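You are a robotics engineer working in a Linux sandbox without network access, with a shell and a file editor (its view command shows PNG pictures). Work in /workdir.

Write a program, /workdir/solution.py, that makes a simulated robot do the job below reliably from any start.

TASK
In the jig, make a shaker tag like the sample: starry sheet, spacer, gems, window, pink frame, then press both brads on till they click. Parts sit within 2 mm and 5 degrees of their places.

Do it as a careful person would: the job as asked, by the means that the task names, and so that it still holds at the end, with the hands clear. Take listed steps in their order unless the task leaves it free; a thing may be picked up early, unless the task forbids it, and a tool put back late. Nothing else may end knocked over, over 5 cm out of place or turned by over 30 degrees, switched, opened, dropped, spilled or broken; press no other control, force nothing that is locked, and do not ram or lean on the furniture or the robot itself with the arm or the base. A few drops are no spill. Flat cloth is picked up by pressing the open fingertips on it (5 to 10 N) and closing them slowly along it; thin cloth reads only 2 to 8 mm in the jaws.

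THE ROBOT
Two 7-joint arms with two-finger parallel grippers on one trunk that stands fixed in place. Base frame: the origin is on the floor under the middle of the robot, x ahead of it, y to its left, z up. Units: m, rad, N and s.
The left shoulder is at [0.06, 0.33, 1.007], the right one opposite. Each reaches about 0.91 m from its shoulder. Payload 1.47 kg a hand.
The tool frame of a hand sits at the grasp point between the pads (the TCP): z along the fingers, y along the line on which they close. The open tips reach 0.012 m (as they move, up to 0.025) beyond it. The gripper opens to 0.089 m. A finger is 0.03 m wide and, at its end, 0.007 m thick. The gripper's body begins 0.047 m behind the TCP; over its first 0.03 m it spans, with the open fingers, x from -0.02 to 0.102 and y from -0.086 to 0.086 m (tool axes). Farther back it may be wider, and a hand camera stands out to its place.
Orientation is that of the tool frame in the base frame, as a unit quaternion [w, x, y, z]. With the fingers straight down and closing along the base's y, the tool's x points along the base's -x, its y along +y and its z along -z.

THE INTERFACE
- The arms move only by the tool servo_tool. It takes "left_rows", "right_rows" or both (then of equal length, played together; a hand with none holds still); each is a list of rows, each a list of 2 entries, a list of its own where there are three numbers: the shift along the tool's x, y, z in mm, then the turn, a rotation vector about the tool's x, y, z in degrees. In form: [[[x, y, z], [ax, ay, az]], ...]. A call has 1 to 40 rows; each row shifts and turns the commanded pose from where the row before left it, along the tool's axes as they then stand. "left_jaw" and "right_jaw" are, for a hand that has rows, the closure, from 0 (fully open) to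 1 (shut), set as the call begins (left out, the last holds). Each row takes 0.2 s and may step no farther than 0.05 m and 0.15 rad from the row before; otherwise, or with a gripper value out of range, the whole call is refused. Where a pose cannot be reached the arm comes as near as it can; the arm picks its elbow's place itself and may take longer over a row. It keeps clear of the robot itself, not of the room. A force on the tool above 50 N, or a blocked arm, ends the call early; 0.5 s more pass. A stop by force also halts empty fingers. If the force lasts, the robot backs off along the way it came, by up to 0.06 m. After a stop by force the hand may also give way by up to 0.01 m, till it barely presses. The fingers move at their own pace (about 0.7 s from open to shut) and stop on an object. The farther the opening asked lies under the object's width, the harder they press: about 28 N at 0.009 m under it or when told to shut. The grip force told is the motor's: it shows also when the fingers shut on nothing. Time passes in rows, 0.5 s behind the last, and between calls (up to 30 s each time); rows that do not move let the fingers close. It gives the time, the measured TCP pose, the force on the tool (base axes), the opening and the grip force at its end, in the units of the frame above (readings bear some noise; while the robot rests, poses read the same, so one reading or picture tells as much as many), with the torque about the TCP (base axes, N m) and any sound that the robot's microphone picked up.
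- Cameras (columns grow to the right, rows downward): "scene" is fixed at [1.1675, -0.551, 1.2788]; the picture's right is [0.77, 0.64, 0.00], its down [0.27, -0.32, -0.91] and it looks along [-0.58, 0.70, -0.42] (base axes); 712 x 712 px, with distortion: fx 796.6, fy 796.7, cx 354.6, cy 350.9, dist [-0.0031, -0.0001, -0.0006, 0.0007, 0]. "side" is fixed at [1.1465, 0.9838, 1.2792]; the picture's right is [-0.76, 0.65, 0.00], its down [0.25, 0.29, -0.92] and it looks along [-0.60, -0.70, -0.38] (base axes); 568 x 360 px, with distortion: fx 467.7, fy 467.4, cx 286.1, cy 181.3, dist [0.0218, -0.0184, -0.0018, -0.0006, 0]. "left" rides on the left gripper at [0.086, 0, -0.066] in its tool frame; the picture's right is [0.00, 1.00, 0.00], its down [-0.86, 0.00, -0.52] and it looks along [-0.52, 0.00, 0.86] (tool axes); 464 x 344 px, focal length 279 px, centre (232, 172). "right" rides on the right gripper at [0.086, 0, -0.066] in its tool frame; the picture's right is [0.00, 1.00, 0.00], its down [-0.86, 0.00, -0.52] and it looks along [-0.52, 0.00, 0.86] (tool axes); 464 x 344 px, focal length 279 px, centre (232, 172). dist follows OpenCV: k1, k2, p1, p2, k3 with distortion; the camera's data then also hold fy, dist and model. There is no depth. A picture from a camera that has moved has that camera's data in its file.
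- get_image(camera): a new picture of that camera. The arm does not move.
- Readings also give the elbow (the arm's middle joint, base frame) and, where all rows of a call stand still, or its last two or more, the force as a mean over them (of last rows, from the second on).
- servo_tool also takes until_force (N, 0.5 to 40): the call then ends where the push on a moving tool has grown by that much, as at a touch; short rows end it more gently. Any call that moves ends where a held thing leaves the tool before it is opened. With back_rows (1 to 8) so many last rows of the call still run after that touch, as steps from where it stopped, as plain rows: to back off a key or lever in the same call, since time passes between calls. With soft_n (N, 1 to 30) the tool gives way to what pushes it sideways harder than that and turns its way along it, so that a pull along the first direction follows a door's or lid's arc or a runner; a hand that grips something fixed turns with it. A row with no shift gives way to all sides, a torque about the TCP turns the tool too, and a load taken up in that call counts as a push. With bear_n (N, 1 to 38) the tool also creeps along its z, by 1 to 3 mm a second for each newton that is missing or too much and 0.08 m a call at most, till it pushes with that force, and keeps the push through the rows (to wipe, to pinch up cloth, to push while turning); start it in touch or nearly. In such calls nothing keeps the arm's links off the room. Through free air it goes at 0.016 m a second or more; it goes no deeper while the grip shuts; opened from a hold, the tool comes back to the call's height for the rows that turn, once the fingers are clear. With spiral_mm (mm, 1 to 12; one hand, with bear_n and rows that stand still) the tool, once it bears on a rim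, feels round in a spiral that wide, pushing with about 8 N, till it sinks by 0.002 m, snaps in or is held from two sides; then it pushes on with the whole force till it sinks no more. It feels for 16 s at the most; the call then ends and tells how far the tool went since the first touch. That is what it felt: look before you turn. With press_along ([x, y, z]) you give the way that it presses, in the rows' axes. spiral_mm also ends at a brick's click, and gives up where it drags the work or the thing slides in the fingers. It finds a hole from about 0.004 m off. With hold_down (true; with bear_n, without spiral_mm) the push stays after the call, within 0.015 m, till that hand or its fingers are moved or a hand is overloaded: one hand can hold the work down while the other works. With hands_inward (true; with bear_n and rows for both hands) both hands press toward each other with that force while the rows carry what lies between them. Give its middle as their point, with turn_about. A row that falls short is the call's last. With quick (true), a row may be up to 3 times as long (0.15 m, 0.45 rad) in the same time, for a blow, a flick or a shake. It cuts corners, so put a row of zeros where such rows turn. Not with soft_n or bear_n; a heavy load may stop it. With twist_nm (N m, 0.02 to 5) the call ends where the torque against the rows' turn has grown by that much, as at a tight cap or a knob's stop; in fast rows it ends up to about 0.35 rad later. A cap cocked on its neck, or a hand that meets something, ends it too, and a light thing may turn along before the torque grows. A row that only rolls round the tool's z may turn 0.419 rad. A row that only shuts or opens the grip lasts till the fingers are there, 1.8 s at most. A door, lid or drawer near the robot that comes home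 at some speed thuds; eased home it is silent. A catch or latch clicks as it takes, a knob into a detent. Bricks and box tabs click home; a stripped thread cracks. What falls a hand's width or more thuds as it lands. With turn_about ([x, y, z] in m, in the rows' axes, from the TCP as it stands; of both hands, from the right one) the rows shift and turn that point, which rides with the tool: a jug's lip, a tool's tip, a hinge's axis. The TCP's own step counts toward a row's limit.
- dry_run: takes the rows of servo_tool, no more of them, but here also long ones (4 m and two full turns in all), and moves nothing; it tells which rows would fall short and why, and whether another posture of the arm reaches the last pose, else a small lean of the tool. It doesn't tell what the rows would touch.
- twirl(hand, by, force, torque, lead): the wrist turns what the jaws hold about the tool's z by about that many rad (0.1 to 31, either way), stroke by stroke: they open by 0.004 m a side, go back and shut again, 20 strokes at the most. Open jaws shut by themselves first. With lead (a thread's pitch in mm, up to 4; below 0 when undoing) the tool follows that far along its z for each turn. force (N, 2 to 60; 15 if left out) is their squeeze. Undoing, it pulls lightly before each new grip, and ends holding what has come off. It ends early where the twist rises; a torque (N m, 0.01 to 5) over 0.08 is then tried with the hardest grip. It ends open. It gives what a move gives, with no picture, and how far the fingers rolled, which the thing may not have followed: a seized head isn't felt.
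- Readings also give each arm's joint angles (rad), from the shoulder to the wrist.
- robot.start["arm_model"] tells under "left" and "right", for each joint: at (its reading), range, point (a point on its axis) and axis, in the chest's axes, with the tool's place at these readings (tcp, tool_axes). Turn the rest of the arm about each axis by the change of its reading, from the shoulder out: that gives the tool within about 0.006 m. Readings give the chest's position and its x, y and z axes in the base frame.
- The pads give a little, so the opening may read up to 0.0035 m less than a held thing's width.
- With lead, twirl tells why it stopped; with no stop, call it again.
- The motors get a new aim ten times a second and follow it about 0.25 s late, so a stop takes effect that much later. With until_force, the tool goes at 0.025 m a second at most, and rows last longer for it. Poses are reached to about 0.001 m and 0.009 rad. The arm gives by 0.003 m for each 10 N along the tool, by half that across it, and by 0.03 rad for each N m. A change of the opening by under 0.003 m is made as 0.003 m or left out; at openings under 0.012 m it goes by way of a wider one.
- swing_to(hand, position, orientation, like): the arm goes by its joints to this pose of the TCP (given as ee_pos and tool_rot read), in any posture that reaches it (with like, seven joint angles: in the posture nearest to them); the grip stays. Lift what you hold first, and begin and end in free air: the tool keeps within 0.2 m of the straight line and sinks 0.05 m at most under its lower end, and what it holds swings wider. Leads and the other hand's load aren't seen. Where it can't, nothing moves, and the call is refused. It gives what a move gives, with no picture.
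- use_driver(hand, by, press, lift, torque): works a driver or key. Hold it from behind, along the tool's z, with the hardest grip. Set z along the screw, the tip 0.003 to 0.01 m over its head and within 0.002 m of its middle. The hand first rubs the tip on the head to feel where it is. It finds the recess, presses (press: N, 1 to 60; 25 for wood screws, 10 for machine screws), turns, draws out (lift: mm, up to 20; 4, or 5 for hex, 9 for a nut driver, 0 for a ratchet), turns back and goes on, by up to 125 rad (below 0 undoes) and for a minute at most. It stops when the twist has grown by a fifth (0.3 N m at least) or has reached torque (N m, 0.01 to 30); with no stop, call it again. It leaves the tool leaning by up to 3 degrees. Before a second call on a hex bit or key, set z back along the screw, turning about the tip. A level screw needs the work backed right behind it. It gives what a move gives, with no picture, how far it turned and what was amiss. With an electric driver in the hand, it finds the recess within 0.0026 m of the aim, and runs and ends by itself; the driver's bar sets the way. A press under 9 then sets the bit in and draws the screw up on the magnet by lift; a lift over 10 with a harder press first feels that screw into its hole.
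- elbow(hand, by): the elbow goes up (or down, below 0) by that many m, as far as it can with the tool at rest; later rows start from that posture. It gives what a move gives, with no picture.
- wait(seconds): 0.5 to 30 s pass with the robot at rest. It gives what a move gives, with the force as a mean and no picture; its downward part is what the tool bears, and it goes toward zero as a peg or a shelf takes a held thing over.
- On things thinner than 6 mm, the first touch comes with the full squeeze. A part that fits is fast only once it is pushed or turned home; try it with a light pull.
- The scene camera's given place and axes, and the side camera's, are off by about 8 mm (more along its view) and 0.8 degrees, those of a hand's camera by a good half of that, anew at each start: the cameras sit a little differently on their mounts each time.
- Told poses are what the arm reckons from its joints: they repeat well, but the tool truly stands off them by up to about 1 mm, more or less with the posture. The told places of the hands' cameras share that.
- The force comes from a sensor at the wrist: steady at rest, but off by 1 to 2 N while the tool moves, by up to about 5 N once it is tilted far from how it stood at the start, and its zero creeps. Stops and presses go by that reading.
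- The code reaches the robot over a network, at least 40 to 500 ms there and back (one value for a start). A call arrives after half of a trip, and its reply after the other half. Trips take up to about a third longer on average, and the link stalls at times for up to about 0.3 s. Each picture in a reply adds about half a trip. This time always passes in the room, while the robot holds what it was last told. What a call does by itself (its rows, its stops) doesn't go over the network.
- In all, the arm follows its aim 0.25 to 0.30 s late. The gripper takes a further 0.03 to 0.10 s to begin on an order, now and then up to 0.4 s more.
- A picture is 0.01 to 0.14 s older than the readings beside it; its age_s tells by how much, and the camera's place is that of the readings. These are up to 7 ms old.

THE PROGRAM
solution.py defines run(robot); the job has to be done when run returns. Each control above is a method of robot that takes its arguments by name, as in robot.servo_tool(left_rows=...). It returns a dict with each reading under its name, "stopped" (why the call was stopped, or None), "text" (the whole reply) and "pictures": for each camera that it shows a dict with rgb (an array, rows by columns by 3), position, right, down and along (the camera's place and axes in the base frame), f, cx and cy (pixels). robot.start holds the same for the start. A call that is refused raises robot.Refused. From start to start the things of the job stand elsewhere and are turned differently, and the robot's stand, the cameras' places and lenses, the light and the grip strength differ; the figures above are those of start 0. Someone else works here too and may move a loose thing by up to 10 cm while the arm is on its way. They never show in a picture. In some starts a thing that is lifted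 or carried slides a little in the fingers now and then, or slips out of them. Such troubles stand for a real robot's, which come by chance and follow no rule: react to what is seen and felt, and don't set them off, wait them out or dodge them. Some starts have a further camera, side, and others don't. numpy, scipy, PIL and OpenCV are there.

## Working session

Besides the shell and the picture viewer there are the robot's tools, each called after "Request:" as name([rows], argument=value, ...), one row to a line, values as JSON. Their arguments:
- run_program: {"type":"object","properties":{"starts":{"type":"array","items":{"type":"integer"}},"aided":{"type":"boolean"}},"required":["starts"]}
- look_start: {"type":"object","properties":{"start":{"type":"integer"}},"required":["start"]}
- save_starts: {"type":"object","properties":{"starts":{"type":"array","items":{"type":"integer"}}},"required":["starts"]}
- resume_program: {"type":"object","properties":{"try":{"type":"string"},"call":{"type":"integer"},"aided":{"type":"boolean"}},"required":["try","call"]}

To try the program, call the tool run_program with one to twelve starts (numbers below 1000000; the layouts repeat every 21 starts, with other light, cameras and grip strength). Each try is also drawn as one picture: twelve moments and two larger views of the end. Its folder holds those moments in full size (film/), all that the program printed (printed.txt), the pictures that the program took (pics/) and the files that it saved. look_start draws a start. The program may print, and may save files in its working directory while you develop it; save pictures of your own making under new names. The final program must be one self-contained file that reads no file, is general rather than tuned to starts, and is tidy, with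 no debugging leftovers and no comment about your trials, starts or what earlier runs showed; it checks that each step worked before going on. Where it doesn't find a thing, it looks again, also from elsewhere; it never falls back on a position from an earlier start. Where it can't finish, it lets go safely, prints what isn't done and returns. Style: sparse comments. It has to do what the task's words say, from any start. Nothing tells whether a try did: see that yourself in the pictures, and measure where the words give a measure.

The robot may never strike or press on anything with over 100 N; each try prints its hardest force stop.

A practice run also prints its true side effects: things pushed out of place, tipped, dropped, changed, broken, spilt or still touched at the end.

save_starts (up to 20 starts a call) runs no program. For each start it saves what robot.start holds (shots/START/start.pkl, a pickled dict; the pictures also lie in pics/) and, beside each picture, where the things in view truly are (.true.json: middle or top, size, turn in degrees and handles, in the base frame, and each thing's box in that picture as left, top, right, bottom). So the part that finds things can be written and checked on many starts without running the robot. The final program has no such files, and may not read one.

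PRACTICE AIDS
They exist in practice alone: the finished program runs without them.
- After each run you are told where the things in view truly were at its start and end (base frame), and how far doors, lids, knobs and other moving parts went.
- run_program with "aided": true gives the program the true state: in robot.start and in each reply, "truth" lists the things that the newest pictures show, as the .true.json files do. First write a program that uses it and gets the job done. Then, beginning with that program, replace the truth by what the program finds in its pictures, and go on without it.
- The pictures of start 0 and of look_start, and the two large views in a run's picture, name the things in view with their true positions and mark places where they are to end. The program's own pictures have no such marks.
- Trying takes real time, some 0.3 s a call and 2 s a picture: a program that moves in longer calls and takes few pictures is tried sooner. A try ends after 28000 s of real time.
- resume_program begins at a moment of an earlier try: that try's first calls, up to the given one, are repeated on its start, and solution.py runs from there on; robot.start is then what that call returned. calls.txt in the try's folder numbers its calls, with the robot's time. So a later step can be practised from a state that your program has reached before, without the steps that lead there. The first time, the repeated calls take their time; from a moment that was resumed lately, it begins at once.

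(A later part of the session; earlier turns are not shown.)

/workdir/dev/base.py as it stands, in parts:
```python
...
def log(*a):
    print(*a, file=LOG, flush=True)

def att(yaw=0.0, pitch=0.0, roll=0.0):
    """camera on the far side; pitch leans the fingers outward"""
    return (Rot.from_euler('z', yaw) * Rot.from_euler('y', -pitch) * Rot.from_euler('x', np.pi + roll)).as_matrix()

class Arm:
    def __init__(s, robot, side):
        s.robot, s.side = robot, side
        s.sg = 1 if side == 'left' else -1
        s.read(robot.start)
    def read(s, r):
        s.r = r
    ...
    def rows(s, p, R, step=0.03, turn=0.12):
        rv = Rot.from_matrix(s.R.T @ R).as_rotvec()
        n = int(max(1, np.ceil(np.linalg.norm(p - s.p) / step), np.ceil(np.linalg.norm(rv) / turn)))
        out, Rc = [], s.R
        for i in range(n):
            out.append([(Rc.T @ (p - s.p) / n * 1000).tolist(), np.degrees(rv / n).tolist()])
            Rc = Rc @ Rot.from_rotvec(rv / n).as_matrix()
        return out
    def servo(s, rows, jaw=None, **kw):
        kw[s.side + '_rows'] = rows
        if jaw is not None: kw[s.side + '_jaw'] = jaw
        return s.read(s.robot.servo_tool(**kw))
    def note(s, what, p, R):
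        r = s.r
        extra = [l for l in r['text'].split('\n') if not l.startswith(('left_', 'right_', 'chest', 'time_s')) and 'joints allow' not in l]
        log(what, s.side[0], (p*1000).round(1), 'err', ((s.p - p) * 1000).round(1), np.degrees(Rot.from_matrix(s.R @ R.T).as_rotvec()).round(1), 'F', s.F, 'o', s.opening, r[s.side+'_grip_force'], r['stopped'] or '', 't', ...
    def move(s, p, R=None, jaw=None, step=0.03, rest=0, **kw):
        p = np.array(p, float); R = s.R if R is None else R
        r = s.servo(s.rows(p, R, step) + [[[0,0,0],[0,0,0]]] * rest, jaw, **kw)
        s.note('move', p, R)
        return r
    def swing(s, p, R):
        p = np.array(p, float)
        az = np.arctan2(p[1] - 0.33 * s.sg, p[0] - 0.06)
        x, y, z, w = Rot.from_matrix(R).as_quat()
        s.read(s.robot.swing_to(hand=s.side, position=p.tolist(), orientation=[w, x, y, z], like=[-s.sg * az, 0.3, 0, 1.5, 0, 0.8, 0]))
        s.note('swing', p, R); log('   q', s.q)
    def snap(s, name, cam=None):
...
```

```bash
cd /workdir; python3 - <<'EOF'
s = open('dev/base.py').read()
s = s.replace("""        s.read(robot.start)
""", """        s.read(robot.start); s.cp, s.cR = s.p, s.R
""")
s = s.replace("""        rv = Rot.from_matrix(s.R.T @ R).as_rotvec()
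        n = int(max(1, np.ceil(np.linalg.norm(p - s.p) / step), np.ceil(np.linalg.norm(rv) / turn)))
        out, Rc = [], s.R
        for i in range(n):
            out.append([(Rc.T @ (p - s.p) / n * 1000).tolist(), np.degrees(rv / n).tolist()])""", """        rv = Rot.from_matrix(s.cR.T @ R).as_rotvec()
        n = int(max(1, np.ceil(np.linalg.norm(p - s.cp) / step), np.ceil(np.linalg.norm(rv) / turn)))
        out, Rc = [], s.cR
        for i in range(n):
            out.append([(Rc.T @ (p - s.cp) / n * 1000).tolist(), np.degrees(rv / n).tolist()])""")
s = s.replace("R = s.R if R is None else R", "R = s.cR if R is None else R")
s = s.replace("""        s.note('move', p, R)
""", """        s.note('move', p, R)
        if r['stopped']:
            d = p - s.cp; p = s.cp + d * (d @ (s.p - s.cp)) / max(d @ d, 1e-12)
        s.cp, s.cR = p, R
""")
s = s.replace("s.note('swing', p, R);", "s.cp, s.cR = p, R; s.note('swing', p, R);")
s = s.replace("'F', s.F, 'o', s.opening, r[s.side+'_grip_force'], r['stopped'] or '', 't', r['time_s'], *extra)", "'F', s.F, 'o', s.opening, r[s.side+'_grip_force'], 't', r['time_s'], *[e[:150].replace('the force on the tool changed by as much as was asked; the commanded pose now lies on the row', 'FORCE|').split('|')[0] for e in extra])")
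open('dev/base.py', 'w').write(s)
EOF
cat dev/base.py - > solution.py <<'EOF'

def run(robot):
    R = Arm(robot, 'right'); L = Arm(robot, 'left')
    D = np.radians
    L.swing([0.6, 0.45, 1.0], att(0, D(30)))
    R.swing([0.6, -0.2, 0.95], att(0, D(30)))
    p0 = np.array([0.62, 0.07, 0.86]); A = att(0, D(30))
    R.move(p0, A, rest=2)
    def quiet(p, R_=None, **k):
        p = np.array(p); R_ = A if R_ is None else R_
        R.servo(R.rows(p, R_, **k)); R.cp, R.cR = p, R_
    log('repeat with lateral shift')
    for dy in [0, 0, 0, 0.3, 0.6, 0.9, 1.2, 1.5]:
        p = p0 + [0, dy / 1000, 0]
        quiet(p + [0.004, 0.004, 0.006]); R.move(p, A, rest=2)
    log('with turn')
    for dy in [0, 0, 0, 0.3, 0.6, 0.9, 1.2, 1.5]:
        p = p0 + [0, dy / 1000, 0]
        quiet(p + [0.004, 0.004, 0.006], att(D(2), D(31.5), D(1))); R.move(p, A, rest=2)
    log('descent')
    for k in range(2):
        quiet(p0 + [0, 0, 0.02])
        for z in [8, 4, 2, 0, -2, -4, -6, -8, -10, -12]:
            R.move(p0 + [0, 0, z / 1000], A, step=0.002); log('     ', R.q)
EOF
```

```text
(no output)
```

Request:
run_program(starts=[1])

```text
start 1: the program ran to its end; ended at 82 s after 57 calls; force stops 0; side effects: none; picture: runs/008_start1/film.png
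truly, at the start (base frame, m): starry sheet middle [0.61, -0.192, 0.773], turned -86.0 degrees; thick spacer middle [0.641, 0.343, 0.778], turned -90.0 degrees; clear window middle [0.605, -0.102, 0.773], turned -86.0 degrees; front frame middle [0.641, 0.253, 0.773], turned -90.0 degrees; red gem middle [0.585, 0.18, 0.768], turned -90.0 degrees; gold gem middle [0.695, 0.179, 0.768], turned -90.0 degrees; green gem middle [0.64, 0.18, 0.768], turned -90.0 degrees; brass brad middle [0.585, -0.266, 0.769], turned -86.0 degrees; brass brad middle [0.645, -0.262, 0.769], turned -86.0 degrees; brad tray middle [0.609, -0.177, 0.765], turned -86.0 degrees; tag back middle [0.651, 0.07, 0.78], turned -90.0 degrees; tag jig middle [0.645, 0.07, 0.764], turned -90.0 degrees; gem tray middle [0.641, 0.268, 0.765], turned -90.0 degrees
truly, at the end (base frame, m): starry sheet middle [0.61, -0.192, 0.773], turned -86.0 degrees; thick spacer middle [0.641, 0.343, 0.778], turned -90.0 degrees; clear window middle [0.605, -0.102, 0.773], turned -86.0 degrees; front frame middle [0.641, 0.253, 0.773], turned -90.0 degrees; red gem middle [0.585, 0.18, 0.768], turned -90.0 degrees; gold gem middle [0.695, 0.179, 0.768], turned -90.0 degrees; green gem middle [0.64, 0.18, 0.768], turned -90.0 degrees; brass brad middle [0.585, -0.266, 0.769], turned -86.0 degrees; brass brad middle [0.645, -0.262, 0.769], turned -86.0 degrees; tag back middle [0.651, 0.07, 0.78], turned -90.0 degrees; tag jig middle [0.645, 0.07, 0.764], turned -90.0 degrees; gem tray middle [0.641, 0.268, 0.765], turned -90.0 degrees; brad tray middle [0.609, -0.177, 0.765], turned -86.0 degrees; sample tag middle [0.858, 0.017, 0.825], turned -63.0 degrees; gift tag middle [0.926, 0.173, 0.769], turned -124.0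 degrees; paper sheet middle [0.831, 0.605, 0.761], its own corners [[0.81, 0.732, 0.759], [0.707, 0.638, 0.759], [0.852, 0.478, 0.762], [0.955, 0.572, 0.762]], 100% lying open
truly, parts that move: cover of the winter card turns from 0 (shut) to 170 (open) degrees: -0 at the start, -0 to -0 on the way, -0 at the end
```

```bash
cd /workdir; cat $(ls -d runs/* | tail -1)/log.txt | sed 's/ F \[.*//'
```

```text
swing l [ 600.  450. 1000.] err [ 0.6  0.7 -0.2] [ 0.  -0.   0.4]
   q [-0.227, -0.045, -0.016, 2.197, 0.251, 0.492, -0.429]
swing r [ 600. -200.  950.] err [ 0.3 -0.2 -0.5] [0.1 0.3 0. ]
   q [0.297, 0.037, -0.051, 2.251, -0.337, 0.367, 0.532]
move r [620.  70. 860.] err [-0.5  0.3 -0.3] [-0.1  0.2  0.1]
repeat with lateral shift
move r [620.  70. 860.] err [-0.4 -0.3  0.1] [-0.   0.2  0.1]
move r [620.  70. 860.] err [-0.5  0.  -0.1] [-0.   0.2  0.1]
move r [620.  70. 860.] err [-0.2  0.   0. ] [-0.   0.2  0.1]
move r [620.   70.3 860. ] err [-0.1  0.2 -0.1] [-0.   0.2  0.1]
move r [620.   70.6 860. ] err [0.  0.1 0.2] [-0.   0.2  0.1]
move r [620.   70.9 860. ] err [-0.3 -0.4  0.2] [-0.   0.2  0.1]
move r [620.   71.2 860. ] err [-0.4  0.1 -0.5] [-0.   0.2  0.1]
move r [620.   71.5 860. ] err [-0.3 -0.1  0.3] [-0.   0.2  0.1]
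with turn
move r [620.  70. 860.] err [-0.7  0.1 -0.4] [-0.  -0.4  0.1]
move r [620.  70. 860.] err [-1.1  0.  -0.2] [-0.1 -0.2 -0. ]
move r [620.  70. 860.] err [-0.4 -0.1  0.2] [ 0. -0.  0.]
move r [620.   70.3 860. ] err [-0.4  0.6 -0.2] [-0.1 -0.   0.1]
move r [620.   70.6 860. ] err [-0.3 -0.3 -0.2] [-0.2 -0.1 -0.1]
move r [620.   70.9 860. ] err [-0.5 -0.2 -0.4] [-0.1 -0.1  0.1]
move r [620.   71.2 860. ] err [-0.4 -0.  -0.6] [ 0.1 -0.   0. ]
move r [620.   71.5 860. ] err [-0.8  0.1 -0.7] [-0.1 -0.3  0.1]
descent
move r [620.  70. 868.] err [ 0.1  0.1 -0.7] [-0.1 -0.3  0.1]
      [0.698, 0.606, -0.023, 1.639, -0.614, 0.56, 1.152]
move r [620.  70. 864.] err [-0.2  0.1 -1. ] [-0.1 -0.1  0.1]
      [0.7, 0.613, -0.026, 1.641, -0.618, 0.552, 1.157]
move r [620.  70. 862.] err [ 0.1  0.1 -1.1] [-0.1 -0.3  0.1]
      [0.7, 0.616, -0.028, 1.639, -0.62, 0.548, 1.161]
move r [620.  70. 860.] err [-0.4 -0.6 -1.1] [-0.1 -0.3  0.1]
      [0.702, 0.618, -0.03, 1.644, -0.623, 0.543, 1.164]
move r [620.  70. 858.] err [-0.2 -0.4 -1.2] [-0.1 -0.3  0.1]
      [0.702, 0.621, -0.031, 1.644, -0.623, 0.539, 1.166]
move r [620.  70. 856.] err [-0.2 -0.4 -1.1] [-0.1 -0.3  0.1]
      [0.703, 0.625, -0.033, 1.644, -0.625, 0.536, 1.169]
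move r [620.  70. 854.] err [-0.1 -0.2 -1.1] [-0.1 -0.3  0.1]
      [0.703, 0.628, -0.035, 1.644, -0.627, 0.532, 1.173]
move r [620.  70. 852.] err [-0.1  0.  -1.1] [-0.1 -0.3  0.1]
      [0.705, 0.632, -0.037, 1.644, -0.628, 0.531, 1.175]
move r [620.  70. 850.] err [ 0.   0.2 -1.1] [-0.1 -0.3  0.1]
      [0.707, 0.635, -0.038, 1.644, -0.632, 0.525, 1.178]
move r [620.  70. 848.] err [-0.2  0.2 -1.6] [-0.1 -0.3  0.1]
      [0.707, 0.641, -0.04, 1.644, -0.634, 0.522, 1.182]
move r [620.  70. 868.] err [-0.2  0.3 -1.4] [-0.1 -0.3  0.1]
      [0.702, 0.606, -0.026, 1.641, -0.613, 0.559, 1.152]
move r [620.  70. 864.] err [-0.3  0.1 -1.6] [-0.1 -0.3  0.1]
      [0.703, 0.613, -0.03, 1.642, -0.616, 0.55, 1.157]
move r [620.  70. 862.] err [-0.5 -0.1 -1.6] [-0.1 -0.3  0.1]
      [0.703, 0.616, -0.031, 1.642, -0.618, 0.546, 1.161]
move r [620.  70. 860.] err [-0.2  0.2 -1.8] [-0.1 -0.3  0.1]
      [0.705, 0.62, -0.033, 1.642, -0.62, 0.543, 1.164]
move r [620.  70. 858.] err [-0.3  0.1 -2. ] [-0.1 -0.3  0.1]
      [0.705, 0.625, -0.035, 1.642, -0.621, 0.539, 1.168]
move r [620.  70. 856.] err [-0.5  0.2 -2. ] [-0.1 -0.3  0.1]
      [0.707, 0.627, -0.037, 1.642, -0.623, 0.536, 1.169]
move r [620.  70. 854.] err [-0.3  0.4 -1.9] [-0.1 -0.3  0.1]
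      [0.707, 0.632, -0.038, 1.642, -0.625, 0.532, 1.173]
move r [620.  70. 852.] err [-0.2  0.5 -1.9] [-0.1 -0.3  0.1]
      [0.709, 0.635, -0.04, 1.642, -0.627, 0.529, 1.175]
move r [620.  70. 850.] err [-0.6 -0.4 -2.1] [-0.1 -0.2  0.1]
      [0.709, 0.635, -0.042, 1.648, -0.63, 0.524, 1.178]
move r [620.  70. 848.] err [-0.6 -0.1 -2.1] [-0.1 -0.3  0.1]
      [0.71, 0.641, -0.044, 1.646, -0.632, 0.52, 1.182]
```

```bash
cd /workdir; cat > dev/layouts.py <<'EOF'
import json, glob, numpy as np
LAY = {}
for f in glob.glob('/workdir/shots/*/pics/*.true.json'):
    i = int(f.split('/')[3]) % 21
    for t in json.load(open(f))['things']:
        d = LAY.setdefault(i, {})
        if t['name'] == 'brass brad': d.setdefault('brads', set()).add(tuple(t['centre']))
        else: d[t['name']] = t
if __name__ == '__main__':
    def stretch(sg, p, yaw, pitch):
        z = np.array([np.sin(pitch)*np.cos(yaw), np.sin(pitch)*np.sin(yaw), -np.cos(pitch)])
        corner = np.array([-np.cos(pitch)*np.cos(yaw), -np.cos(pitch)*np.sin(yaw), -np.sin(pitch)])*0.015+z*0.022
        d = np.array(p) - corner - 0.247*z - [0.06, 0.33*sg, 1.007]; al = d@z
        return np.hypot(np.sqrt(d@d-al*al)-0.076, al)
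    def need(sg, pts):
        for pd in range(0, 65, 5):
            if all(stretch(sg, [p[0], p[1], z], np.arctan2(p[1]-0.33*sg, p[0]-0.06) if y is None else y, np.radians(pd)) < 0.638 for p, y in pts for z in (0.77, 0.82)): return pd
        return 99
    for i in range(21):
        d = LAY[i]
        if 'tag back' not in d: print(i, 'no jig'); continue
        b = np.array(d['tag back']['centre']) - [0.011, 0, 0]; o = []
        for n in ['starry sheet', 'clear window', 'thick spacer', 'front frame']:
            y = np.radians(d[n]['yaw']+90); c = np.array(d[n]['centre'])
            o.append([min(need(sg, [(c+off*np.array([np.cos(y), np.sin(y), 0]), y), (b+[off, 0, 0], 0)]) for sg in (1, -1)) for off in (0, -0.03)])
        g = [[need(sg, [(d[n]['centre'], None), (b+[x, 0, 0], None)]) for sg in (1, -1)] for n, x in [('red gem', 0.034), ('gold gem', 0), ('green gem', -0.034)]]
        br = sorted(d['brads'])
        bb = [[need(sg, [(p, None), (b+[x, 0, 0], None)]) for sg in (1, -1)] for p, x in zip(br, (-0.061, 0.061))]
        pr = [min(need(sg, [(b+[x, 0, 0], None)]) for sg in (1, -1)) for x in (-0.061, 0.061)]
        print(i, b[:2].round(3), 'sheets', o, 'gems', g, 'brads', bb, 'press', pr)
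EOF
python3 dev/layouts.py
```

```text
0 [0.69 0.12] sheets [[25, 15], [0, 0], [0, 0], [0, 0]] gems [[5, 35], [5, 99], [0, 99]] brads [[30, 10], [40, 35]] press [0, 10]
1 [0.64 0.07] sheets [[5, 0], [0, 0], [0, 0], [0, 0]] gems [[0, 10], [0, 30], [0, 20]] brads [[25, 0], [35, 15]] press [0, 0]
2 no jig
3 [0.69 0.07] sheets [[15, 10], [10, 0], [0, 0], [0, 0]] gems [[5, 20], [0, 50], [0, 30]] brads [[35, 5], [45, 25]] press [0, 10]
4 [0.69 0.07] sheets [[15, 10], [0, 0], [0, 0], [0, 0]] gems [[5, 25], [5, 99], [0, 40]] brads [[30, 5], [40, 25]] press [0, 10]
5 [0.69 0.17] sheets [[35, 25], [10, 5], [0, 0], [0, 0]] gems [[0, 55], [0, 99], [0, 99]] brads [[35, 15], [50, 40]] press [0, 5]
6 [ 0.64 -0.03] sheets [[0, 0], [0, 0], [0, 0], [0, 0]] gems [[5, 0], [0, 15], [0, 5]] brads [[50, 0], [99, 5]] press [0, 5]
7 no jig
8 [ 0.74 -0.03] sheets [[15, 5], [15, 5], [20, 15], [20, 15]] gems [[25, 20], [20, 30], [10, 20]] brads [[99, 0], [99, 25]] press [0, 25]
9 [0.69 0.12] sheets [[15, 10], [10, 5], [0, 0], [0, 0]] gems [[5, 30], [0, 99], [0, 40]] brads [[15, 10], [30, 35]] press [0, 10]
10 [0.69 0.07] sheets [[15, 10], [15, 10], [0, 0], [0, 0]] gems [[5, 25], [0, 40], [0, 30]] brads [[45, 5], [99, 25]] press [0, 10]
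11 [0.69 0.07] sheets [[15, 10], [15, 10], [0, 0], [0, 0]] gems [[5, 20], [0, 50], [0, 30]] brads [[25, 5], [40, 25]] press [0, 10]
12 [0.74 0.07] sheets [[25, 20], [20, 10], [10, 5], [10, 5]] gems [[15, 30], [10, 45], [5, 30]] brads [[45, 10], [99, 40]] press [0, 20]
13 [0.69 0.02] sheets [[10, 0], [10, 0], [5, 0], [5, 0]] gems [[10, 15], [10, 50], [0, 30]] brads [[55, 0], [99, 20]] press [0, 15]
14 [ 0.64 -0.03] sheets [[0, 0], [0, 0], [0, 0], [0, 0]] gems [[5, 5], [0, 30], [0, 20]] brads [[99, 0], [99, 5]] press [0, 5]
15 [0.69 0.12] sheets [[20, 10], [10, 0], [0, 0], [0, 0]] gems [[5, 30], [0, 99], [0, 40]] brads [[20, 10], [30, 35]] press [0, 10]
16 [0.69 0.17] sheets [[10, 5], [5, 0], [0, 0], [0, 0]] gems [[0, 50], [0, 99], [0, 99]] brads [[10, 15], [20, 40]] press [0, 5]
17 [ 0.74 -0.03] sheets [[15, 5], [15, 5], [20, 15], [20, 15]] gems [[25, 20], [20, 25], [10, 15]] brads [[50, 0], [99, 25]] press [0, 25]
18 [0.69 0.12] sheets [[25, 15], [0, 0], [0, 0], [0, 0]] gems [[5, 35], [0, 99], [0, 45]] brads [[25, 10], [35, 35]] press [0, 10]
19 [0.64 0.02] sheets [[0, 0], [0, 0], [0, 0], [0, 0]] gems [[0, 5], [0, 15], [0, 10]] brads [[35, 0], [50, 10]] press [0, 5]
20 no jig
```

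```bash
cd /workdir; cat > dev/p1_head.py <<'EOF'
"""Assembles a shaker tag in its jig, guided by the two hand cameras.

Lengths are in mm and angles in degrees. Poses are 4x4 matrices in the base
frame. A flat part's frame lies on its top face, with x toward the pointed end.
"""
import itertools

import cv2
import numpy as np
from scipy.optimize import least_squares
from scipy.spatial.transform import Rotation

HALF_LENGTH, HALF_WIDTH, CHAMFER = 75.0, 28.0, 14.0
HOLE_X, HOLE_R, WELL_X, WELL_R = 61.0, 2.75, 34.0, 13.8
OUTLINE = np.array([(-HALF_LENGTH, -HALF_WIDTH), (HALF_LENGTH - CHAMFER, -HALF_WIDTH),
                    (HALF_LENGTH, CHAMFER - HALF_WIDTH), (HALF_LENGTH, HALF_WIDTH - CHAMFER),
                    (HALF_LENGTH - CHAMFER, HALF_WIDTH), (-HALF_LENGTH, HALF_WIDTH)])
FULL_OPEN, FINGER_HALF_WIDTH = 89.0, 15.0
UP = np.array([0.0, 0.0, 1.0])


class Stuck(Exception):
    """The job cannot go on."""


# ---------------------------------------------------------------- poses

def frame(position=(0, 0, 0), rotation=np.eye(3)):
    pose = np.eye(4)
    pose[:3, :3], pose[:3, 3] = rotation, position
    return pose


def turned(axes, angles):
    return Rotation.from_euler(axes, angles, degrees=True).as_matrix()


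def nudged(pose, change):
    """The pose shifted along and turned about its own axes."""
    return pose @ frame(change[:3], Rotation.from_rotvec(change[3:], degrees=True).as_matrix())


def shifted(pose, by):
    return frame(pose[:3, 3] + by, pose[:3, :3])


def carry(pose, points):
    return np.asarray(points, float) @ pose[:3, :3].T + pose[:3, 3]


def difference(a, b):
    """Shift and turn from pose a to pose b, in a's axes."""
    step = np.linalg.inv(a) @ b
    return np.r_[step[:3, 3], Rotation.from_matrix(step[:3, :3]).as_rotvec(degrees=True)]


def heading(pose):
    return np.degrees(np.arctan2(pose[1, 0], pose[0, 0]))


def slope(pose):
    return np.degrees(np.arccos(np.clip(pose[2, 2], -1, 1)))


def attitude(yaw, lean):
    """Fingers down and leaning toward yaw, with the camera on that side."""
    return turned("ZYX", [yaw, -lean, 180])


def finger_length(opening):
    """How far the tips reach beyond the TCP; the fingers swing on links."""
    return np.sqrt(55.0 ** 2 - (opening / 2 - 9.0) ** 2) - 30.6


CAMERA_MOUNT = frame((86.5, 0, -66.6), turned("YZ", [-31.15, 90]))
EOF
cat > dev/p3_hand.py <<'EOF'


# ---------------------------------------------------------------- arms

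STILL = [[0, 0, 0], [0, 0, 0]]


class Hand:
    def __init__(self, robot, side):
        self.robot, self.side = robot, side
        self.outward = 1 if side == "left" else -1
        joints = 1000 * np.array(robot.start["arm_model"][side]["point"])
        self.shoulder = joints[0] + 1000 * np.array(robot.start["chest position"])
        self.span = np.linalg.norm(joints[3] - joints[0]) + np.linalg.norm(joints[4] - joints[3])
        self.mount = CAMERA_MOUNT
        self.bias = np.zeros(3)
        self.read(robot.start)
        self.aim = self.at

    def read(self, reply):
        w, x, y, z = reply[self.side + "_tool_rot"]
        self.at = frame(1000 * np.array(reply[self.side + "_ee_pos"]) + self.bias,
                        Rotation.from_quat([x, y, z, w]).as_matrix())
        self.opening = 1000 * reply[self.side + "_opening"]
        self.squeeze = reply[self.side + "_grip_force"]
        self.force = np.array(reply[self.side + "_contact_force"])
        return reply

    def bearing(self, point):
        return np.degrees(np.arctan2(point[1] - self.shoulder[1], point[0] - self.shoulder[0]))

    def reaches(self, pose):
        axis = pose[:3, 2]
        to_flange = pose[:3, 3] - 247 * axis - self.shoulder
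        along = to_flange @ axis
        across = np.linalg.norm(to_flange - along * axis) - 76
        return np.hypot(along, across) < self.span - 11

    def servo(self, rows, opening=None, **options):
        options[self.side + "_rows"] = rows
        if opening is not None:
            options[self.side + "_jaw"] = float(np.clip(1 - opening / FULL_OPEN, 0, 1))
        return self.read(self.robot.servo_tool(**options))

    def move(self, goal, opening=None, step=30.0, **options):
        """Goes straight to the goal; tells whether it got there without a stop."""
        start, way = self.aim, goal[:3, 3] - self.aim[:3, 3]
        turn = difference(start, goal)[3:]
        count = int(np.clip(np.ceil(max(np.linalg.norm(way) / step, np.linalg.norm(turn) / 7)), 1, 40))
        rows = [[(nudged(start, np.r_[0, 0, 0, turn * k / count])[:3, :3].T @ way / count).tolist(),
                 (turn / count).tolist()] for k in range(count)]
        reply = self.servo(rows, opening, **options)
        if "out of reach" in reply["text"]:
            self.aim = self.at
            return False
        if reply["stopped"]:
            got = way @ (self.at[:3, 3] - start[:3, 3]) / max(way @ way, 1e-9)
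            self.aim = frame(start[:3, 3] + got * way, self.at[:3, :3])
            return False
        self.aim = goal
        return True

    def swing(self, goal):
        x, y, z, w = Rotation.from_matrix(goal[:3, :3]).as_quat()
        elbow_up = [-self.outward * np.radians(self.bearing(goal[:3, 3])), 0.4, 0, 1.5, 0, 0.8, 0]
        try:
            self.read(self.robot.swing_to(hand=self.side, position=((goal[:3, 3] - self.bias) / 1000).tolist(),
                                          orientation=[w, x, y, z], like=elbow_up))
        except self.robot.Refused:
            return False
        self.aim = self.at
        return np.linalg.norm(self.at[:3, 3] - goal[:3, 3]) < 10

    def look(self):
        self.read(self.robot.wait(seconds=0.5))
        view = View(self, self.robot.get_image(camera=self.side)["pictures"][self.side])
        drift = view.tool[:3, 3] - self.at[:3, 3]
        self.bias = self.bias + drift
        self.at, self.aim = view.tool, shifted(self.aim, drift)
        return view

    def viewpoint(self, point, distance, yaw, lean=31.0):
        """The tool pose that has the point in the middle of the picture."""
        camera = frame(rotation=attitude(yaw, lean)) @ self.mount
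        return frame(point - distance * camera[:3, 2] - camera[:3, 3], attitude(yaw, lean))
EOF
cat > dev/hook.py <<'EOF'


import pickle as _pk, time as _tm
class _Spy:
    def __init__(s, robot):
        s._r, s.start, s.Refused = robot, robot.start, robot.Refused
        s.f = open('log.txt', 'w'); s.n = 0; s.pics = []
    def __getattr__(s, name):
        def call(**kw):
            s.n += 1
            try:
                r = getattr(s._r, name)(**kw)
            except s.Refused as e:
                print(s.n, name, 'REFUSED', e, file=s.f, flush=True); raise
            if name == 'get_image':
                p = dict(r['pictures'][kw['camera']]); p.update(side=kw['camera'], truth=r.get('truth'), opening=s.last[kw['camera'] + '_opening'] if kw['camera'] in ('left', 'right') else 0)
                _pk.dump(p, open(f'v{s.n:03d}.pkl', 'wb'))
                print(s.n, 'IMG', kw['camera'], file=s.f, flush=True)
                return r
            s.last = r
            if name in ('dry_run',): return r
            side = kw.get('hand') or ('left' if 'left_rows' in kw else 'right' if 'right_rows' in kw else None)
            extra = [l[:170].replace('the force on the tool changed by as much as was asked; the commanded pose now lies on the row', 'FORCE|').split('|')[0] for l in r['text'].split('\n') if not l.startswith(('left_', 'right_', 'chest', 'time_s')) and 'joints allow' not in l]
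            if side or extra:
                side = side or 'left'
                o = {k: v for k, v in kw.items() if not k.endswith('_rows') and k not in ('hand', 'position', 'orientation', 'like')}
                o = {k.replace(side + '_', ''): (round(v, 2) if isinstance(v, float) else v) for k, v in o.items()}
                print(s.n, name[:5], side[0], 't%.0f' % r['time_s'], ' '.join('%.1f' % (1000 * v) for v in r[side + '_ee_pos']), 'F', r[side + '_contact_force'], 'o%.1f' % (1000 * r[side + '_opening']), 'g%.0f' % r[side + '_grip_force'], 'q', ' '.join('%.1f' % v for v in r[side + '_joint angles']), o or '', *extra, file=s.f, flush=True)
            return r
        return call
_run = run
def run(robot):
    global print
    spy = _Spy(robot)
    import builtins
    def print(*a, **k):
        if 'file' in k: return builtins.print(*a, **k)
        builtins.print('   >>', *a, file=spy.f, flush=True)
        if a and str(a[0]).startswith(('Done', 'Not done')): builtins.print(*a)
    np.set_printoptions(precision=2, suppress=True, linewidth=200)
    _run(spy)
EOF
cat dev/p1_head.py dev/p3_hand.py - dev/hook.py > solution.py <<'EOF'
class View:
    def __init__(self, hand, picture):
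        told = frame(1000 * np.array(picture["position"]), Rotation.from_matrix(np.array([picture[k] for k in ("right", "down", "along")]).T).as_matrix())
        self.tool = told @ np.linalg.inv(CAMERA_MOUNT)

def run(robot):
    L, R = Hand(robot, 'left'), Hand(robot, 'right')
    park = lambda h: frame((520, 520 * h.outward, 980), attitude(20 * h.outward, 15))
    T = {}
    for h in (L, R): print(h.span, h.shoulder, h.swing(park(h)))
    for h, y in ((L, 270), (R, -140)):
        h.swing(h.viewpoint(np.array([680, y, 770]), 330, 0)); h.look()
        for t in robot.get_image(camera=h.side)['truth']: T[t['name']] = t
        h.swing(park(h))
    print(T)
    c = lambda n: 1000 * np.array(T[n]['centre'])
    jig = c('tag back') - [11, 0, 11] if 'tag back' in T else (c('front frame') + c('clear window')) / 2
    for h, things in ((L, ['front frame', 'thick spacer', 'gold gem']), (R, ['starry sheet', 'clear window', 'brass brad'])):
        h.swing(h.viewpoint(jig, 250, 0))
        az = h.bearing(jig)
        for yaw, lean, d in [(0, 31, 170), (az + 50, 31, 160), (az - 50, 31, 160), (az, 55, 170), (az, 10, 170)]:
            g = h.viewpoint(jig, d, yaw, lean)
            if h.reaches(g): h.move(g); h.look()
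        if h is L:
            h.move(h.viewpoint(jig, 250, 0))
            s = jig + [215, -50, 55]
            g = h.viewpoint(s, 220, h.bearing(s), 60)
            print(h.reaches(g)); h.move(g); h.look()
            h.move(h.viewpoint(jig, 250, 0))
        for n in things:
            h.move(h.viewpoint(c(n), 165, T[n]['yaw'] + 90)); h.look()
        h.move(shifted(h.aim, 100 * UP))
        h.swing(park(h))
EOF
```

```text
(no output)
```

Request:
run_program(starts=[0,2,5,7,8,11,14,18,20,33], aided=true)

```text
start 0: the program ran to its end; ended at 97 s after 68 calls; force stops 0; side effects: none; picture: runs/009_start0/film.png
truly, at the start (base frame, m): starry sheet middle [0.683, -0.118, 0.773], turned -70.0 degrees; thick spacer middle [0.646, 0.428, 0.778], turned -67.0 degrees; clear window middle [0.653, -0.033, 0.773], turned -70.0 degrees; front frame middle [0.681, 0.345, 0.773], turned -67.0 degrees; red gem middle [0.659, 0.256, 0.768], turned -67.0 degrees; gold gem middle [0.76, 0.299, 0.768], turned -67.0 degrees; green gem middle [0.709, 0.278, 0.768], turned -67.0 degrees; brass brad middle [0.68, -0.197, 0.769], turned -70.0 degrees; brass brad middle [0.736, -0.176, 0.769], turned -70.0 degrees; brad tray middle [0.678, -0.104, 0.765], turned -70.0 degrees
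truly, at the end (base frame, m): starry sheet middle [0.683, -0.118, 0.773], turned -70.0 degrees; thick spacer middle [0.646, 0.428, 0.778], turned -67.0 degrees; clear window middle [0.653, -0.033, 0.773], turned -70.0 degrees; front frame middle [0.681, 0.345, 0.773], turned -67.0 degrees; red gem middle [0.659, 0.256, 0.768], turned -67.0 degrees; gold gem middle [0.76, 0.299, 0.768], turned -67.0 degrees; green gem middle [0.709, 0.278, 0.768], turned -67.0 degrees; brass brad middle [0.68, -0.197, 0.769], turned -70.0 degrees; brass brad middle [0.736, -0.176, 0.769], turned -70.0 degrees; gem tray middle [0.675, 0.359, 0.765], turned -67.0 degrees; paper sheet middle [0.881, 0.655, 0.761], its own corners [[0.86, 0.782, 0.759], [0.757, 0.688, 0.759], [0.902, 0.528, 0.762], [1.005, 0.622, 0.762]], 100% lying open; paper sheet middle [0.884, 0.66, 0.761], its own corners [[0.86, 0.786, 0.759], [0.759, 0.69, 0.759], [0.907, 0.533, 0.762], [1.009, 0.629, 0.762]], 100% lying open
truly, parts that move: cover of the winter card turns from 0 (shut) to 170 (open) degrees: -0 at the start, -0 to -0 on the way, -0 at the end; press cover plate turns from 0 (shut) to 108 (open) degrees: 0 at the start, 0 to 0 on the way, 0 at the end; press bed slides from 0 (shut) to 250 (open) mm: 0 at the start, 0 to 0 on the way, 0 at the end

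start 2: the program ran to its end; ended at 78 s after 59 calls; force stops 0; side effects: none; picture: runs/009_start2/film.png
truly, at the start (base frame, m): starry sheet middle [0.718, -0.06, 0.773], turned -80.0 degrees; thick spacer middle [0.693, 0.461, 0.778], turned -97.0 degrees; clear window middle [0.702, 0.028, 0.773], turned -80.0 degrees; front frame middle [0.683, 0.371, 0.773], turned -97.0 degrees; red gem middle [0.62, 0.305, 0.768], turned -97.0 degrees; gold gem middle [0.729, 0.292, 0.768], turned -97.0 degrees; green gem middle [0.674, 0.299, 0.768], turned -97.0 degrees; brass brad middle [0.702, -0.138, 0.769], turned -80.0 degrees; brass brad middle [0.761, -0.127, 0.769], turned -80.0 degrees
truly, at the end (base frame, m): starry sheet middle [0.718, -0.06, 0.773], turned -80.0 degrees; thick spacer middle [0.693, 0.461, 0.778], turned -97.0 degrees; clear window middle [0.702, 0.028, 0.773], turned -80.0 degrees; front frame middle [0.683, 0.371, 0.773], turned -97.0 degrees; red gem middle [0.62, 0.305, 0.768], turned -97.0 degrees; gold gem middle [0.729, 0.292, 0.768], turned -97.0 degrees; green gem middle [0.674, 0.299, 0.768], turned -97.0 degrees; brass brad middle [0.702, -0.138, 0.769], turned -80.0 degrees; brass brad middle [0.761, -0.127, 0.769], turned -80.0 degrees; gem tray middle [0.684, 0.386, 0.765], turned -97.0 degrees
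truly, parts that move: cover of the winter card turns from 0 (shut) to 170 (open) degrees: -0 at the start, -0 to -0 on the way, -0 at the end; press cover plate turns from 0 (shut) to 108 (open) degrees: 0 at the start, 0 to 0 on the way, 0 at the end; press bed slides from 0 (shut) to 250 (open) mm: 0 at the start, 0 to 0 on the way, 0 at the end

start 5: the program ran to its end; ended at 106 s after 68 calls; force stops 0; side effects: none; picture: runs/009_start5/film.png
truly, at the start (base frame, m): starry sheet middle [0.718, -0.107, 0.773], turned -74.0 degrees; thick spacer middle [0.722, 0.485, 0.778], turned -109.0 degrees; clear window middle [0.693, -0.02, 0.773], turned -74.0 degrees; front frame middle [0.693, 0.399, 0.773], turned -109.0 degrees; red gem middle [0.617, 0.348, 0.768], turned -109.0 degrees; gold gem middle [0.721, 0.313, 0.768], turned -109.0 degrees; green gem middle [0.669, 0.33, 0.768], turned -109.0 degrees; brass brad middle [0.71, -0.185, 0.769], turned -74.0 degrees; brass brad middle [0.767, -0.169, 0.769], turned -74.0 degrees; tag back middle [0.701, 0.17, 0.78], turned -90.0 degrees; tag jig middle [0.695, 0.17, 0.764], turned -90.0 degrees; gem tray middle [0.697, 0.414, 0.765], turned -109.0 degrees
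truly, at the end (base frame, m): starry sheet middle [0.718, -0.107, 0.773], turned -74.0 degrees; thick spacer middle [0.722, 0.485, 0.778], turned -109.0 degrees; clear window middle [0.693, -0.02, 0.773], turned -74.0 degrees; front frame middle [0.693, 0.399, 0.773], turned -109.0 degrees; red gem middle [0.617, 0.348, 0.768], turned -109.0 degrees; gold gem middle [0.721, 0.313, 0.768], turned -109.0 degrees; green gem middle [0.669, 0.33, 0.768], turned -109.0 degrees; brass brad middle [0.71, -0.185, 0.769], turned -74.0 degrees; brass brad middle [0.767, -0.169, 0.769], turned -74.0 degrees; gem tray middle [0.697, 0.414, 0.765], turned -109.0 degrees; tag back middle [0.701, 0.17, 0.78], turned -90.0 degrees; tag jig middle [0.695, 0.17, 0.764], turned -90.0 degrees
truly, parts that move: cover of the winter card turns from 0 (shut) to 170 (open) degrees: -0 at the start, -0 to -0 on the way, -0 at the end; press cover plate turns from 0 (shut) to 108 (open) degrees: 0 at the start, 0 to 0 on the way, 0 at the end; press bed slides from 0 (shut) to 250 (open) mm: 0 at the start, 0 to 0 on the way, 0 at the end

start 7: the program ran to its end; ended at 95 s after 68 calls; force stops 0; side effects: none; picture: runs/009_start7/film.png
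truly, at the start (base frame, m): starry sheet middle [0.695, -0.175, 0.773], turned -83.0 degrees; thick spacer middle [0.671, 0.368, 0.778], turned -71.0 degrees; clear window middle [0.683, -0.086, 0.773], turned -83.0 degrees; front frame middle [0.7, 0.283, 0.773], turned -71.0 degrees; red gem middle [0.671, 0.196, 0.768], turned -71.0 degrees; gold gem middle [0.775, 0.231, 0.768], turned -71.0 degrees; green gem middle [0.723, 0.214, 0.768], turned -71.0 degrees; brass brad middle [0.674, -0.252, 0.769], turned -83.0 degrees; brass brad middle [0.734, -0.244, 0.769], turned -83.0 degrees; brad tray middle [0.693, -0.16, 0.765], turned -83.0 degrees
truly, at the end (base frame, m): starry sheet middle [0.695, -0.175, 0.773], turned -83.0 degrees; thick spacer middle [0.671, 0.368, 0.778], turned -71.0 degrees; clear window middle [0.683, -0.086, 0.773], turned -83.0 degrees; front frame middle [0.7, 0.283, 0.773], turned -71.0 degrees; red gem middle [0.671, 0.196, 0.768], turned -71.0 degrees; gold gem middle [0.775, 0.231, 0.768], turned -71.0 degrees; green gem middle [0.723, 0.214, 0.768], turned -71.0 degrees; brass brad middle [0.674, -0.252, 0.769], turned -83.0 degrees; brass brad middle [0.734, -0.244, 0.769], turned -83.0 degrees; gem tray middle [0.695, 0.297, 0.765], turned -71.0 degrees
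truly, parts that move: cover of the winter card turns from 0 (shut) to 170 (open) degrees: -0 at the start, -0 to -0 on the way, -0 at the end; press cover plate turns from 0 (shut) to 108 (open) degrees: 0 at the start, 0 to 0 on the way, 0 at the end; press bed slides from 0 (shut) to 250 (open) mm: 0 at the start, 0 to 0 on the way, 0 at the end

start 8: the program ran to its end; ended at 94 s after 68 calls; force stops 0; side effects: none; picture: runs/009_start8/film.png
truly, at the start (base frame, m): starry sheet middle [0.703, -0.3, 0.773], turned -110.0 degrees; thick spacer middle [0.723, 0.249, 0.778], turned -97.0 degrees; clear window middle [0.733, -0.215, 0.773], turned -110.0 degrees; front frame middle [0.712, 0.159, 0.773], turned -97.0 degrees; red gem middle [0.649, 0.093, 0.768], turned -97.0 degrees; gold gem middle [0.758, 0.08, 0.768], turned -97.0 degrees; green gem middle [0.704, 0.087, 0.768], turned -97.0 degrees; brass brad middle [0.65, -0.359, 0.769], turned -110.0 degrees; brass brad middle [0.706, -0.379, 0.769], turned -110.0 degrees; gem tray middle [0.714, 0.174, 0.765], turned -97.0 degrees; tag back middle [0.751, -0.03, 0.78], turned -90.0 degrees; tag jig middle [0.745, -0.03, 0.764], turned -90.0 degrees
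truly, at the end (base frame, m): starry sheet middle [0.703, -0.3, 0.773], turned -110.0 degrees; thick spacer middle [0.723, 0.249, 0.778], turned -97.0 degrees; clear window middle [0.733, -0.215, 0.773], turned -110.0 degrees; front frame middle [0.712, 0.159, 0.773], turned -97.0 degrees; red gem middle [0.649, 0.093, 0.768], turned -97.0 degrees; gold gem middle [0.758, 0.08, 0.768], turned -97.0 degrees; green gem middle [0.704, 0.087, 0.768], turned -97.0 degrees; brass brad middle [0.65, -0.359, 0.769], turned -110.0 degrees; brass brad middle [0.706, -0.379, 0.769], turned -110.0 degrees; brad tray middle [0.708, -0.286, 0.765], turned -110.0 degrees; gem tray middle [0.714, 0.174, 0.765], turned -97.0 degrees
truly, parts that move: cover of the winter card turns from 0 (shut) to 170 (open) degrees: -0 at the start, -0 to -0 on the way, -0 at the end; press cover plate turns from 0 (shut) to 108 (open) degrees: 0 at the start, 0 to 0 on the way, 0 at the end; press bed slides from 0 (shut) to 250 (open) mm: 0 at the start, 0 to 0 on the way, 0 at the end

start 11: the program ran to its end; ended at 96 s after 71 calls; force stops 0; side effects: none; picture: runs/009_start11/film.png
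truly, at the start (base frame, m): starry sheet middle [0.667, -0.198, 0.773], turned -121.0 degrees; thick spacer middle [0.632, 0.372, 0.778], turned -77.0 degrees; clear window middle [0.714, -0.122, 0.773], turned -121.0 degrees; front frame middle [0.653, 0.284, 0.773], turned -77.0 degrees; red gem middle [0.616, 0.201, 0.768], turned -77.0 degrees; gold gem middle [0.723, 0.226, 0.768], turned -77.0 degrees; green gem middle [0.669, 0.213, 0.768], turned -77.0 degrees; brass brad middle [0.603, -0.245, 0.769], turned -121.0 degrees; brass brad middle [0.654, -0.276, 0.769], turned -121.0 degrees; brad tray middle [0.674, -0.186, 0.765], turned -121.0 degrees
truly, at the end (base frame, m): starry sheet middle [0.667, -0.198, 0.773], turned -121.0 degrees; thick spacer middle [0.632, 0.372, 0.778], turned -77.0 degrees; clear window middle [0.714, -0.122, 0.773], turned -121.0 degrees; front frame middle [0.653, 0.284, 0.773], turned -77.0 degrees; red gem middle [0.616, 0.201, 0.768], turned -77.0 degrees; gold gem middle [0.723, 0.226, 0.768], turned -77.0 degrees; green gem middle [0.669, 0.213, 0.768], turned -77.0 degrees; brass brad middle [0.603, -0.245, 0.769], turned -121.0 degrees; brass brad middle [0.654, -0.276, 0.769], turned -121.0 degrees; gem tray middle [0.649, 0.299, 0.765], turned -77.0 degrees; paper sheet middle [0.881, 0.605, 0.761], its own corners [[0.86, 0.732, 0.759], [0.757, 0.638, 0.759], [0.902, 0.478, 0.762], [1.005, 0.572, 0.762]], 100% lying open; brad tray middle [0.674, -0.186, 0.765], turned -121.0 degrees; paper sheet middle [0.884, 0.61, 0.761], its own corners [[0.86, 0.736, 0.759], [0.759, 0.64, 0.759], [0.907, 0.483, 0.762], [1.009, 0.579, 0.762]], 100% lying open
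truly, parts that move: cover of the winter card turns from 0 (shut) to 170 (open) degrees: -0 at the start, -0 to -0 on the way, -0 at the end; press cover plate turns from 0 (shut) to 108 (open) degrees: 0 at the start, 0 to 0 on the way, 0 at the end; press bed slides from 0 (shut) to 250 (open) mm: 0 at the start, 0 to 0 on the way, 0 at the end

start 14: the program ran to its end; ended at 100 s after 71 calls; force stops 0; side effects: none; picture: runs/009_start14/film.png
truly, at the start (base frame, m): starry sheet middle [0.632, -0.278, 0.773], turned -62.0 degrees; thick spacer middle [0.577, 0.268, 0.778], turned -56.0 degrees; clear window middle [0.589, -0.199, 0.773], turned -62.0 degrees; front frame middle [0.628, 0.194, 0.773], turned -56.0 degrees; red gem middle [0.623, 0.103, 0.768], turned -56.0 degrees; gold gem middle [0.714, 0.165, 0.768], turned -56.0 degrees; green gem middle [0.669, 0.134, 0.768], turned -56.0 degrees; brass brad middle [0.641, -0.356, 0.769], turned -62.0 degrees; brass brad middle [0.693, -0.328, 0.769], turned -62.0 degrees; brad tray middle [0.625, -0.265, 0.765], turned -62.0 degrees; gem tray middle [0.619, 0.206, 0.765], turned -56.0 degrees; tag back middle [0.651, -0.03, 0.78], turned -90.0 degrees; tag jig middle [0.645, -0.03, 0.764], turned -90.0 degrees
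truly, at the end (base frame, m): starry sheet middle [0.632, -0.278, 0.773], turned -62.0 degrees; thick spacer middle [0.577, 0.268, 0.778], turned -56.0 degrees; clear window middle [0.589, -0.199, 0.773], turned -62.0 degrees; front frame middle [0.628, 0.194, 0.773], turned -56.0 degrees; red gem middle [0.623, 0.103, 0.768], turned -56.0 degrees; gold gem middle [0.714, 0.165, 0.768], turned -56.0 degrees; green gem middle [0.669, 0.134, 0.768], turned -56.0 degrees; brass brad middle [0.641, -0.356, 0.769], turned -62.0 degrees; brass brad middle [0.693, -0.328, 0.769], turned -62.0 degrees; brad tray middle [0.625, -0.265, 0.765], turned -62.0 degrees; paper sheet middle [0.831, 0.505, 0.761], its own corners [[0.81, 0.632, 0.759], [0.707, 0.538, 0.759], [0.852, 0.378, 0.762], [0.955, 0.472, 0.762]], 100% lying open; paper sheet middle [0.834, 0.51, 0.761], its own corners [[0.81, 0.636, 0.759], [0.709, 0.54, 0.759], [0.857, 0.383, 0.762], [0.959, 0.479, 0.762]], 100% lying open; gem tray middle [0.619, 0.206, 0.765], turned -56.0 degrees
truly, parts that move: cover of the winter card turns from 0 (shut) to 170 (open) degrees: -0 at the start, -0 to -0 on the way, -0 at the end; press cover plate turns from 0 (shut) to 108 (open) degrees: 0 at the start, 0 to 0 on the way, 0 at the end; press bed slides from 0 (shut) to 250 (open) mm: 0 at the start, 0 to 0 on the way, 0 at the end

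start 18: the program ran to its end; ended at 101 s after 68 calls; force stops 0; side effects: none; picture: runs/009_start18/film.png
truly, at the start (base frame, m): starry sheet middle [0.655, -0.128, 0.773], turned -68.0 degrees; thick spacer middle [0.72, 0.434, 0.778], turned -107.0 degrees; clear window middle [0.622, -0.044, 0.773], turned -68.0 degrees; front frame middle [0.694, 0.348, 0.773], turned -107.0 degrees; red gem middle [0.62, 0.295, 0.768], turned -107.0 degrees; gold gem middle [0.725, 0.262, 0.768], turned -107.0 degrees; green gem middle [0.673, 0.279, 0.768], turned -107.0 degrees; brass brad middle [0.654, -0.207, 0.769], turned -68.0 degrees; brass brad middle [0.71, -0.185, 0.769], turned -68.0 degrees; brad tray middle [0.65, -0.114, 0.765], turned -68.0 degrees; tag back middle [0.701, 0.12, 0.78], turned -90.0 degrees; tag jig middle [0.695, 0.12, 0.764], turned -90.0 degrees
truly, at the end (base frame, m): starry sheet middle [0.655, -0.128, 0.773], turned -68.0 degrees; thick spacer middle [0.72, 0.434, 0.778], turned -107.0 degrees; clear window middle [0.622, -0.044, 0.773], turned -68.0 degrees; front frame middle [0.694, 0.348, 0.773], turned -107.0 degrees; red gem middle [0.62, 0.295, 0.768], turned -107.0 degrees; gold gem middle [0.725, 0.262, 0.768], turned -107.0 degrees; green gem middle [0.673, 0.279, 0.768], turned -107.0 degrees; brass brad middle [0.654, -0.207, 0.769], turned -68.0 degrees; brass brad middle [0.71, -0.185, 0.769], turned -68.0 degrees; gem tray middle [0.698, 0.363, 0.765], turned -107.0 degrees; paper sheet middle [0.881, 0.655, 0.761], its own corners [[0.86, 0.782, 0.759], [0.757, 0.688, 0.759], [0.902, 0.528, 0.762], [1.005, 0.622, 0.762]], 100% lying open; paper sheet middle [0.884, 0.66,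 0.761], its own corners [[0.86, 0.786, 0.759], [0.759, 0.69, 0.759], [0.907, 0.533, 0.762], [1.009, 0.629, 0.762]], 100% lying open
truly, parts that move: cover of the winter card turns from 0 (shut) to 170 (open) degrees: -0 at the start, -0 to -0 on the way, -0 at the end; press cover plate turns from 0 (shut) to 108 (open) degrees: 0 at the start, 0 to 0 on the way, 0 at the end; press bed slides from 0 (shut) to 250 (open) mm: 0 at the start, 0 to 0 on the way, 0 at the end

start 20: the program ran to its end; ended at 115 s after 68 calls; force stops 0; side effects: none; picture: runs/009_start20/film.png
truly, at the start (base frame, m): starry sheet middle [0.647, -0.081, 0.773], turned -107.0 degrees; thick spacer middle [0.645, 0.49, 0.778], turned -71.0 degrees; clear window middle [0.673, 0.005, 0.773], turned -107.0 degrees; front frame middle [0.674, 0.405, 0.773], turned -71.0 degrees; red gem middle [0.645, 0.318, 0.768], turned -71.0 degrees; gold gem middle [0.749, 0.353, 0.768], turned -71.0 degrees; green gem middle [0.697, 0.336, 0.768], turned -71.0 degrees; brass brad middle [0.597, -0.143, 0.769], turned -107.0 degrees; brass brad middle [0.655, -0.16, 0.769], turned -107.0 degrees; brad tray middle [0.651, -0.067, 0.765], turned -107.0 degrees
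truly, at the end (base frame, m): starry sheet middle [0.647, -0.081, 0.773], turned -107.0 degrees; thick spacer middle [0.645, 0.49, 0.778], turned -71.0 degrees; clear window middle [0.673, 0.005, 0.773], turned -107.0 degrees; front frame middle [0.674, 0.405, 0.773], turned -71.0 degrees; red gem middle [0.645, 0.318, 0.768], turned -71.0 degrees; gold gem middle [0.749, 0.353, 0.768], turned -71.0 degrees; green gem middle [0.697, 0.336, 0.768], turned -71.0 degrees; brass brad middle [0.597, -0.143, 0.769], turned -107.0 degrees; brass brad middle [0.655, -0.16, 0.769], turned -107.0 degrees; gem tray middle [0.669, 0.419, 0.765], turned -71.0 degrees; tag back middle [0.701, 0.17, 0.78], turned -90.0 degrees; tag jig middle [0.695, 0.17, 0.764], turned -90.0 degrees
truly, parts that move: cover of the winter card turns from 0 (shut) to 170 (open) degrees: -0 at the start, -0 to -0 on the way, -0 at the end; press cover plate turns from 0 (shut) to 108 (open) degrees: 0 at the start, 0 to 0 on the way, 0 at the end; press bed slides from 0 (shut) to 250 (open) mm: 0 at the start, 0 to 0 on the way, 0 at the end

start 33: the program ran to its end; ended at 95 s after 68 calls; force stops 0; side effects: none; picture: runs/009_start33/film.png
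truly, at the start (base frame, m): starry sheet middle [0.695, -0.182, 0.773], turned -75.0 degrees; thick spacer middle [0.709, 0.384, 0.778], turned -105.0 degrees; clear window middle [0.671, -0.095, 0.773], turned -75.0 degrees; front frame middle [0.686, 0.297, 0.773], turned -105.0 degrees; red gem middle [0.614, 0.24, 0.768], turned -105.0 degrees; gold gem middle [0.721, 0.212, 0.768], turned -105.0 degrees; green gem middle [0.668, 0.226, 0.768], turned -105.0 degrees; brass brad middle [0.684, -0.26, 0.769], turned -75.0 degrees; brass brad middle [0.742, -0.245, 0.769], turned -75.0 degrees; gem tray middle [0.69, 0.311, 0.765], turned -105.0 degrees; tag back middle [0.751, 0.07, 0.78], turned -90.0 degrees; tag jig middle [0.745, 0.07, 0.764], turned -90.0 degrees
truly, at the end (base frame, m): starry sheet middle [0.695, -0.182, 0.773], turned -75.0 degrees; thick spacer middle [0.709, 0.384, 0.778], turned -105.0 degrees; clear window middle [0.671, -0.095, 0.773], turned -75.0 degrees; front frame middle [0.686, 0.297, 0.773], turned -105.0 degrees; red gem middle [0.614, 0.24, 0.768], turned -105.0 degrees; gold gem middle [0.721, 0.212, 0.768], turned -105.0 degrees; green gem middle [0.668, 0.226, 0.768], turned -105.0 degrees; brass brad middle [0.684, -0.26, 0.769], turned -75.0 degrees; brass brad middle [0.742, -0.245, 0.769], turned -75.0 degrees; gem tray middle [0.69, 0.311, 0.765], turned -105.0 degrees
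truly, parts that move: cover of the winter card turns from 0 (shut) to 170 (open) degrees: -0 at the start, -0 to -0 on the way, -0 at the end; press cover plate turns from 0 (shut) to 108 (open) degrees: 0 at the start, 0 to 0 on the way, 0 at the end; press bed slides from 0 (shut) to 250 (open) mm: 0 at the start, 0 to 0 on the way, 0 at the end; floating hinge of the press cover slides from 0 (shut) to 1 (open) mm: -0.3 at the start, -0.3 to -0.3 on the way, -0.3 at the end
```

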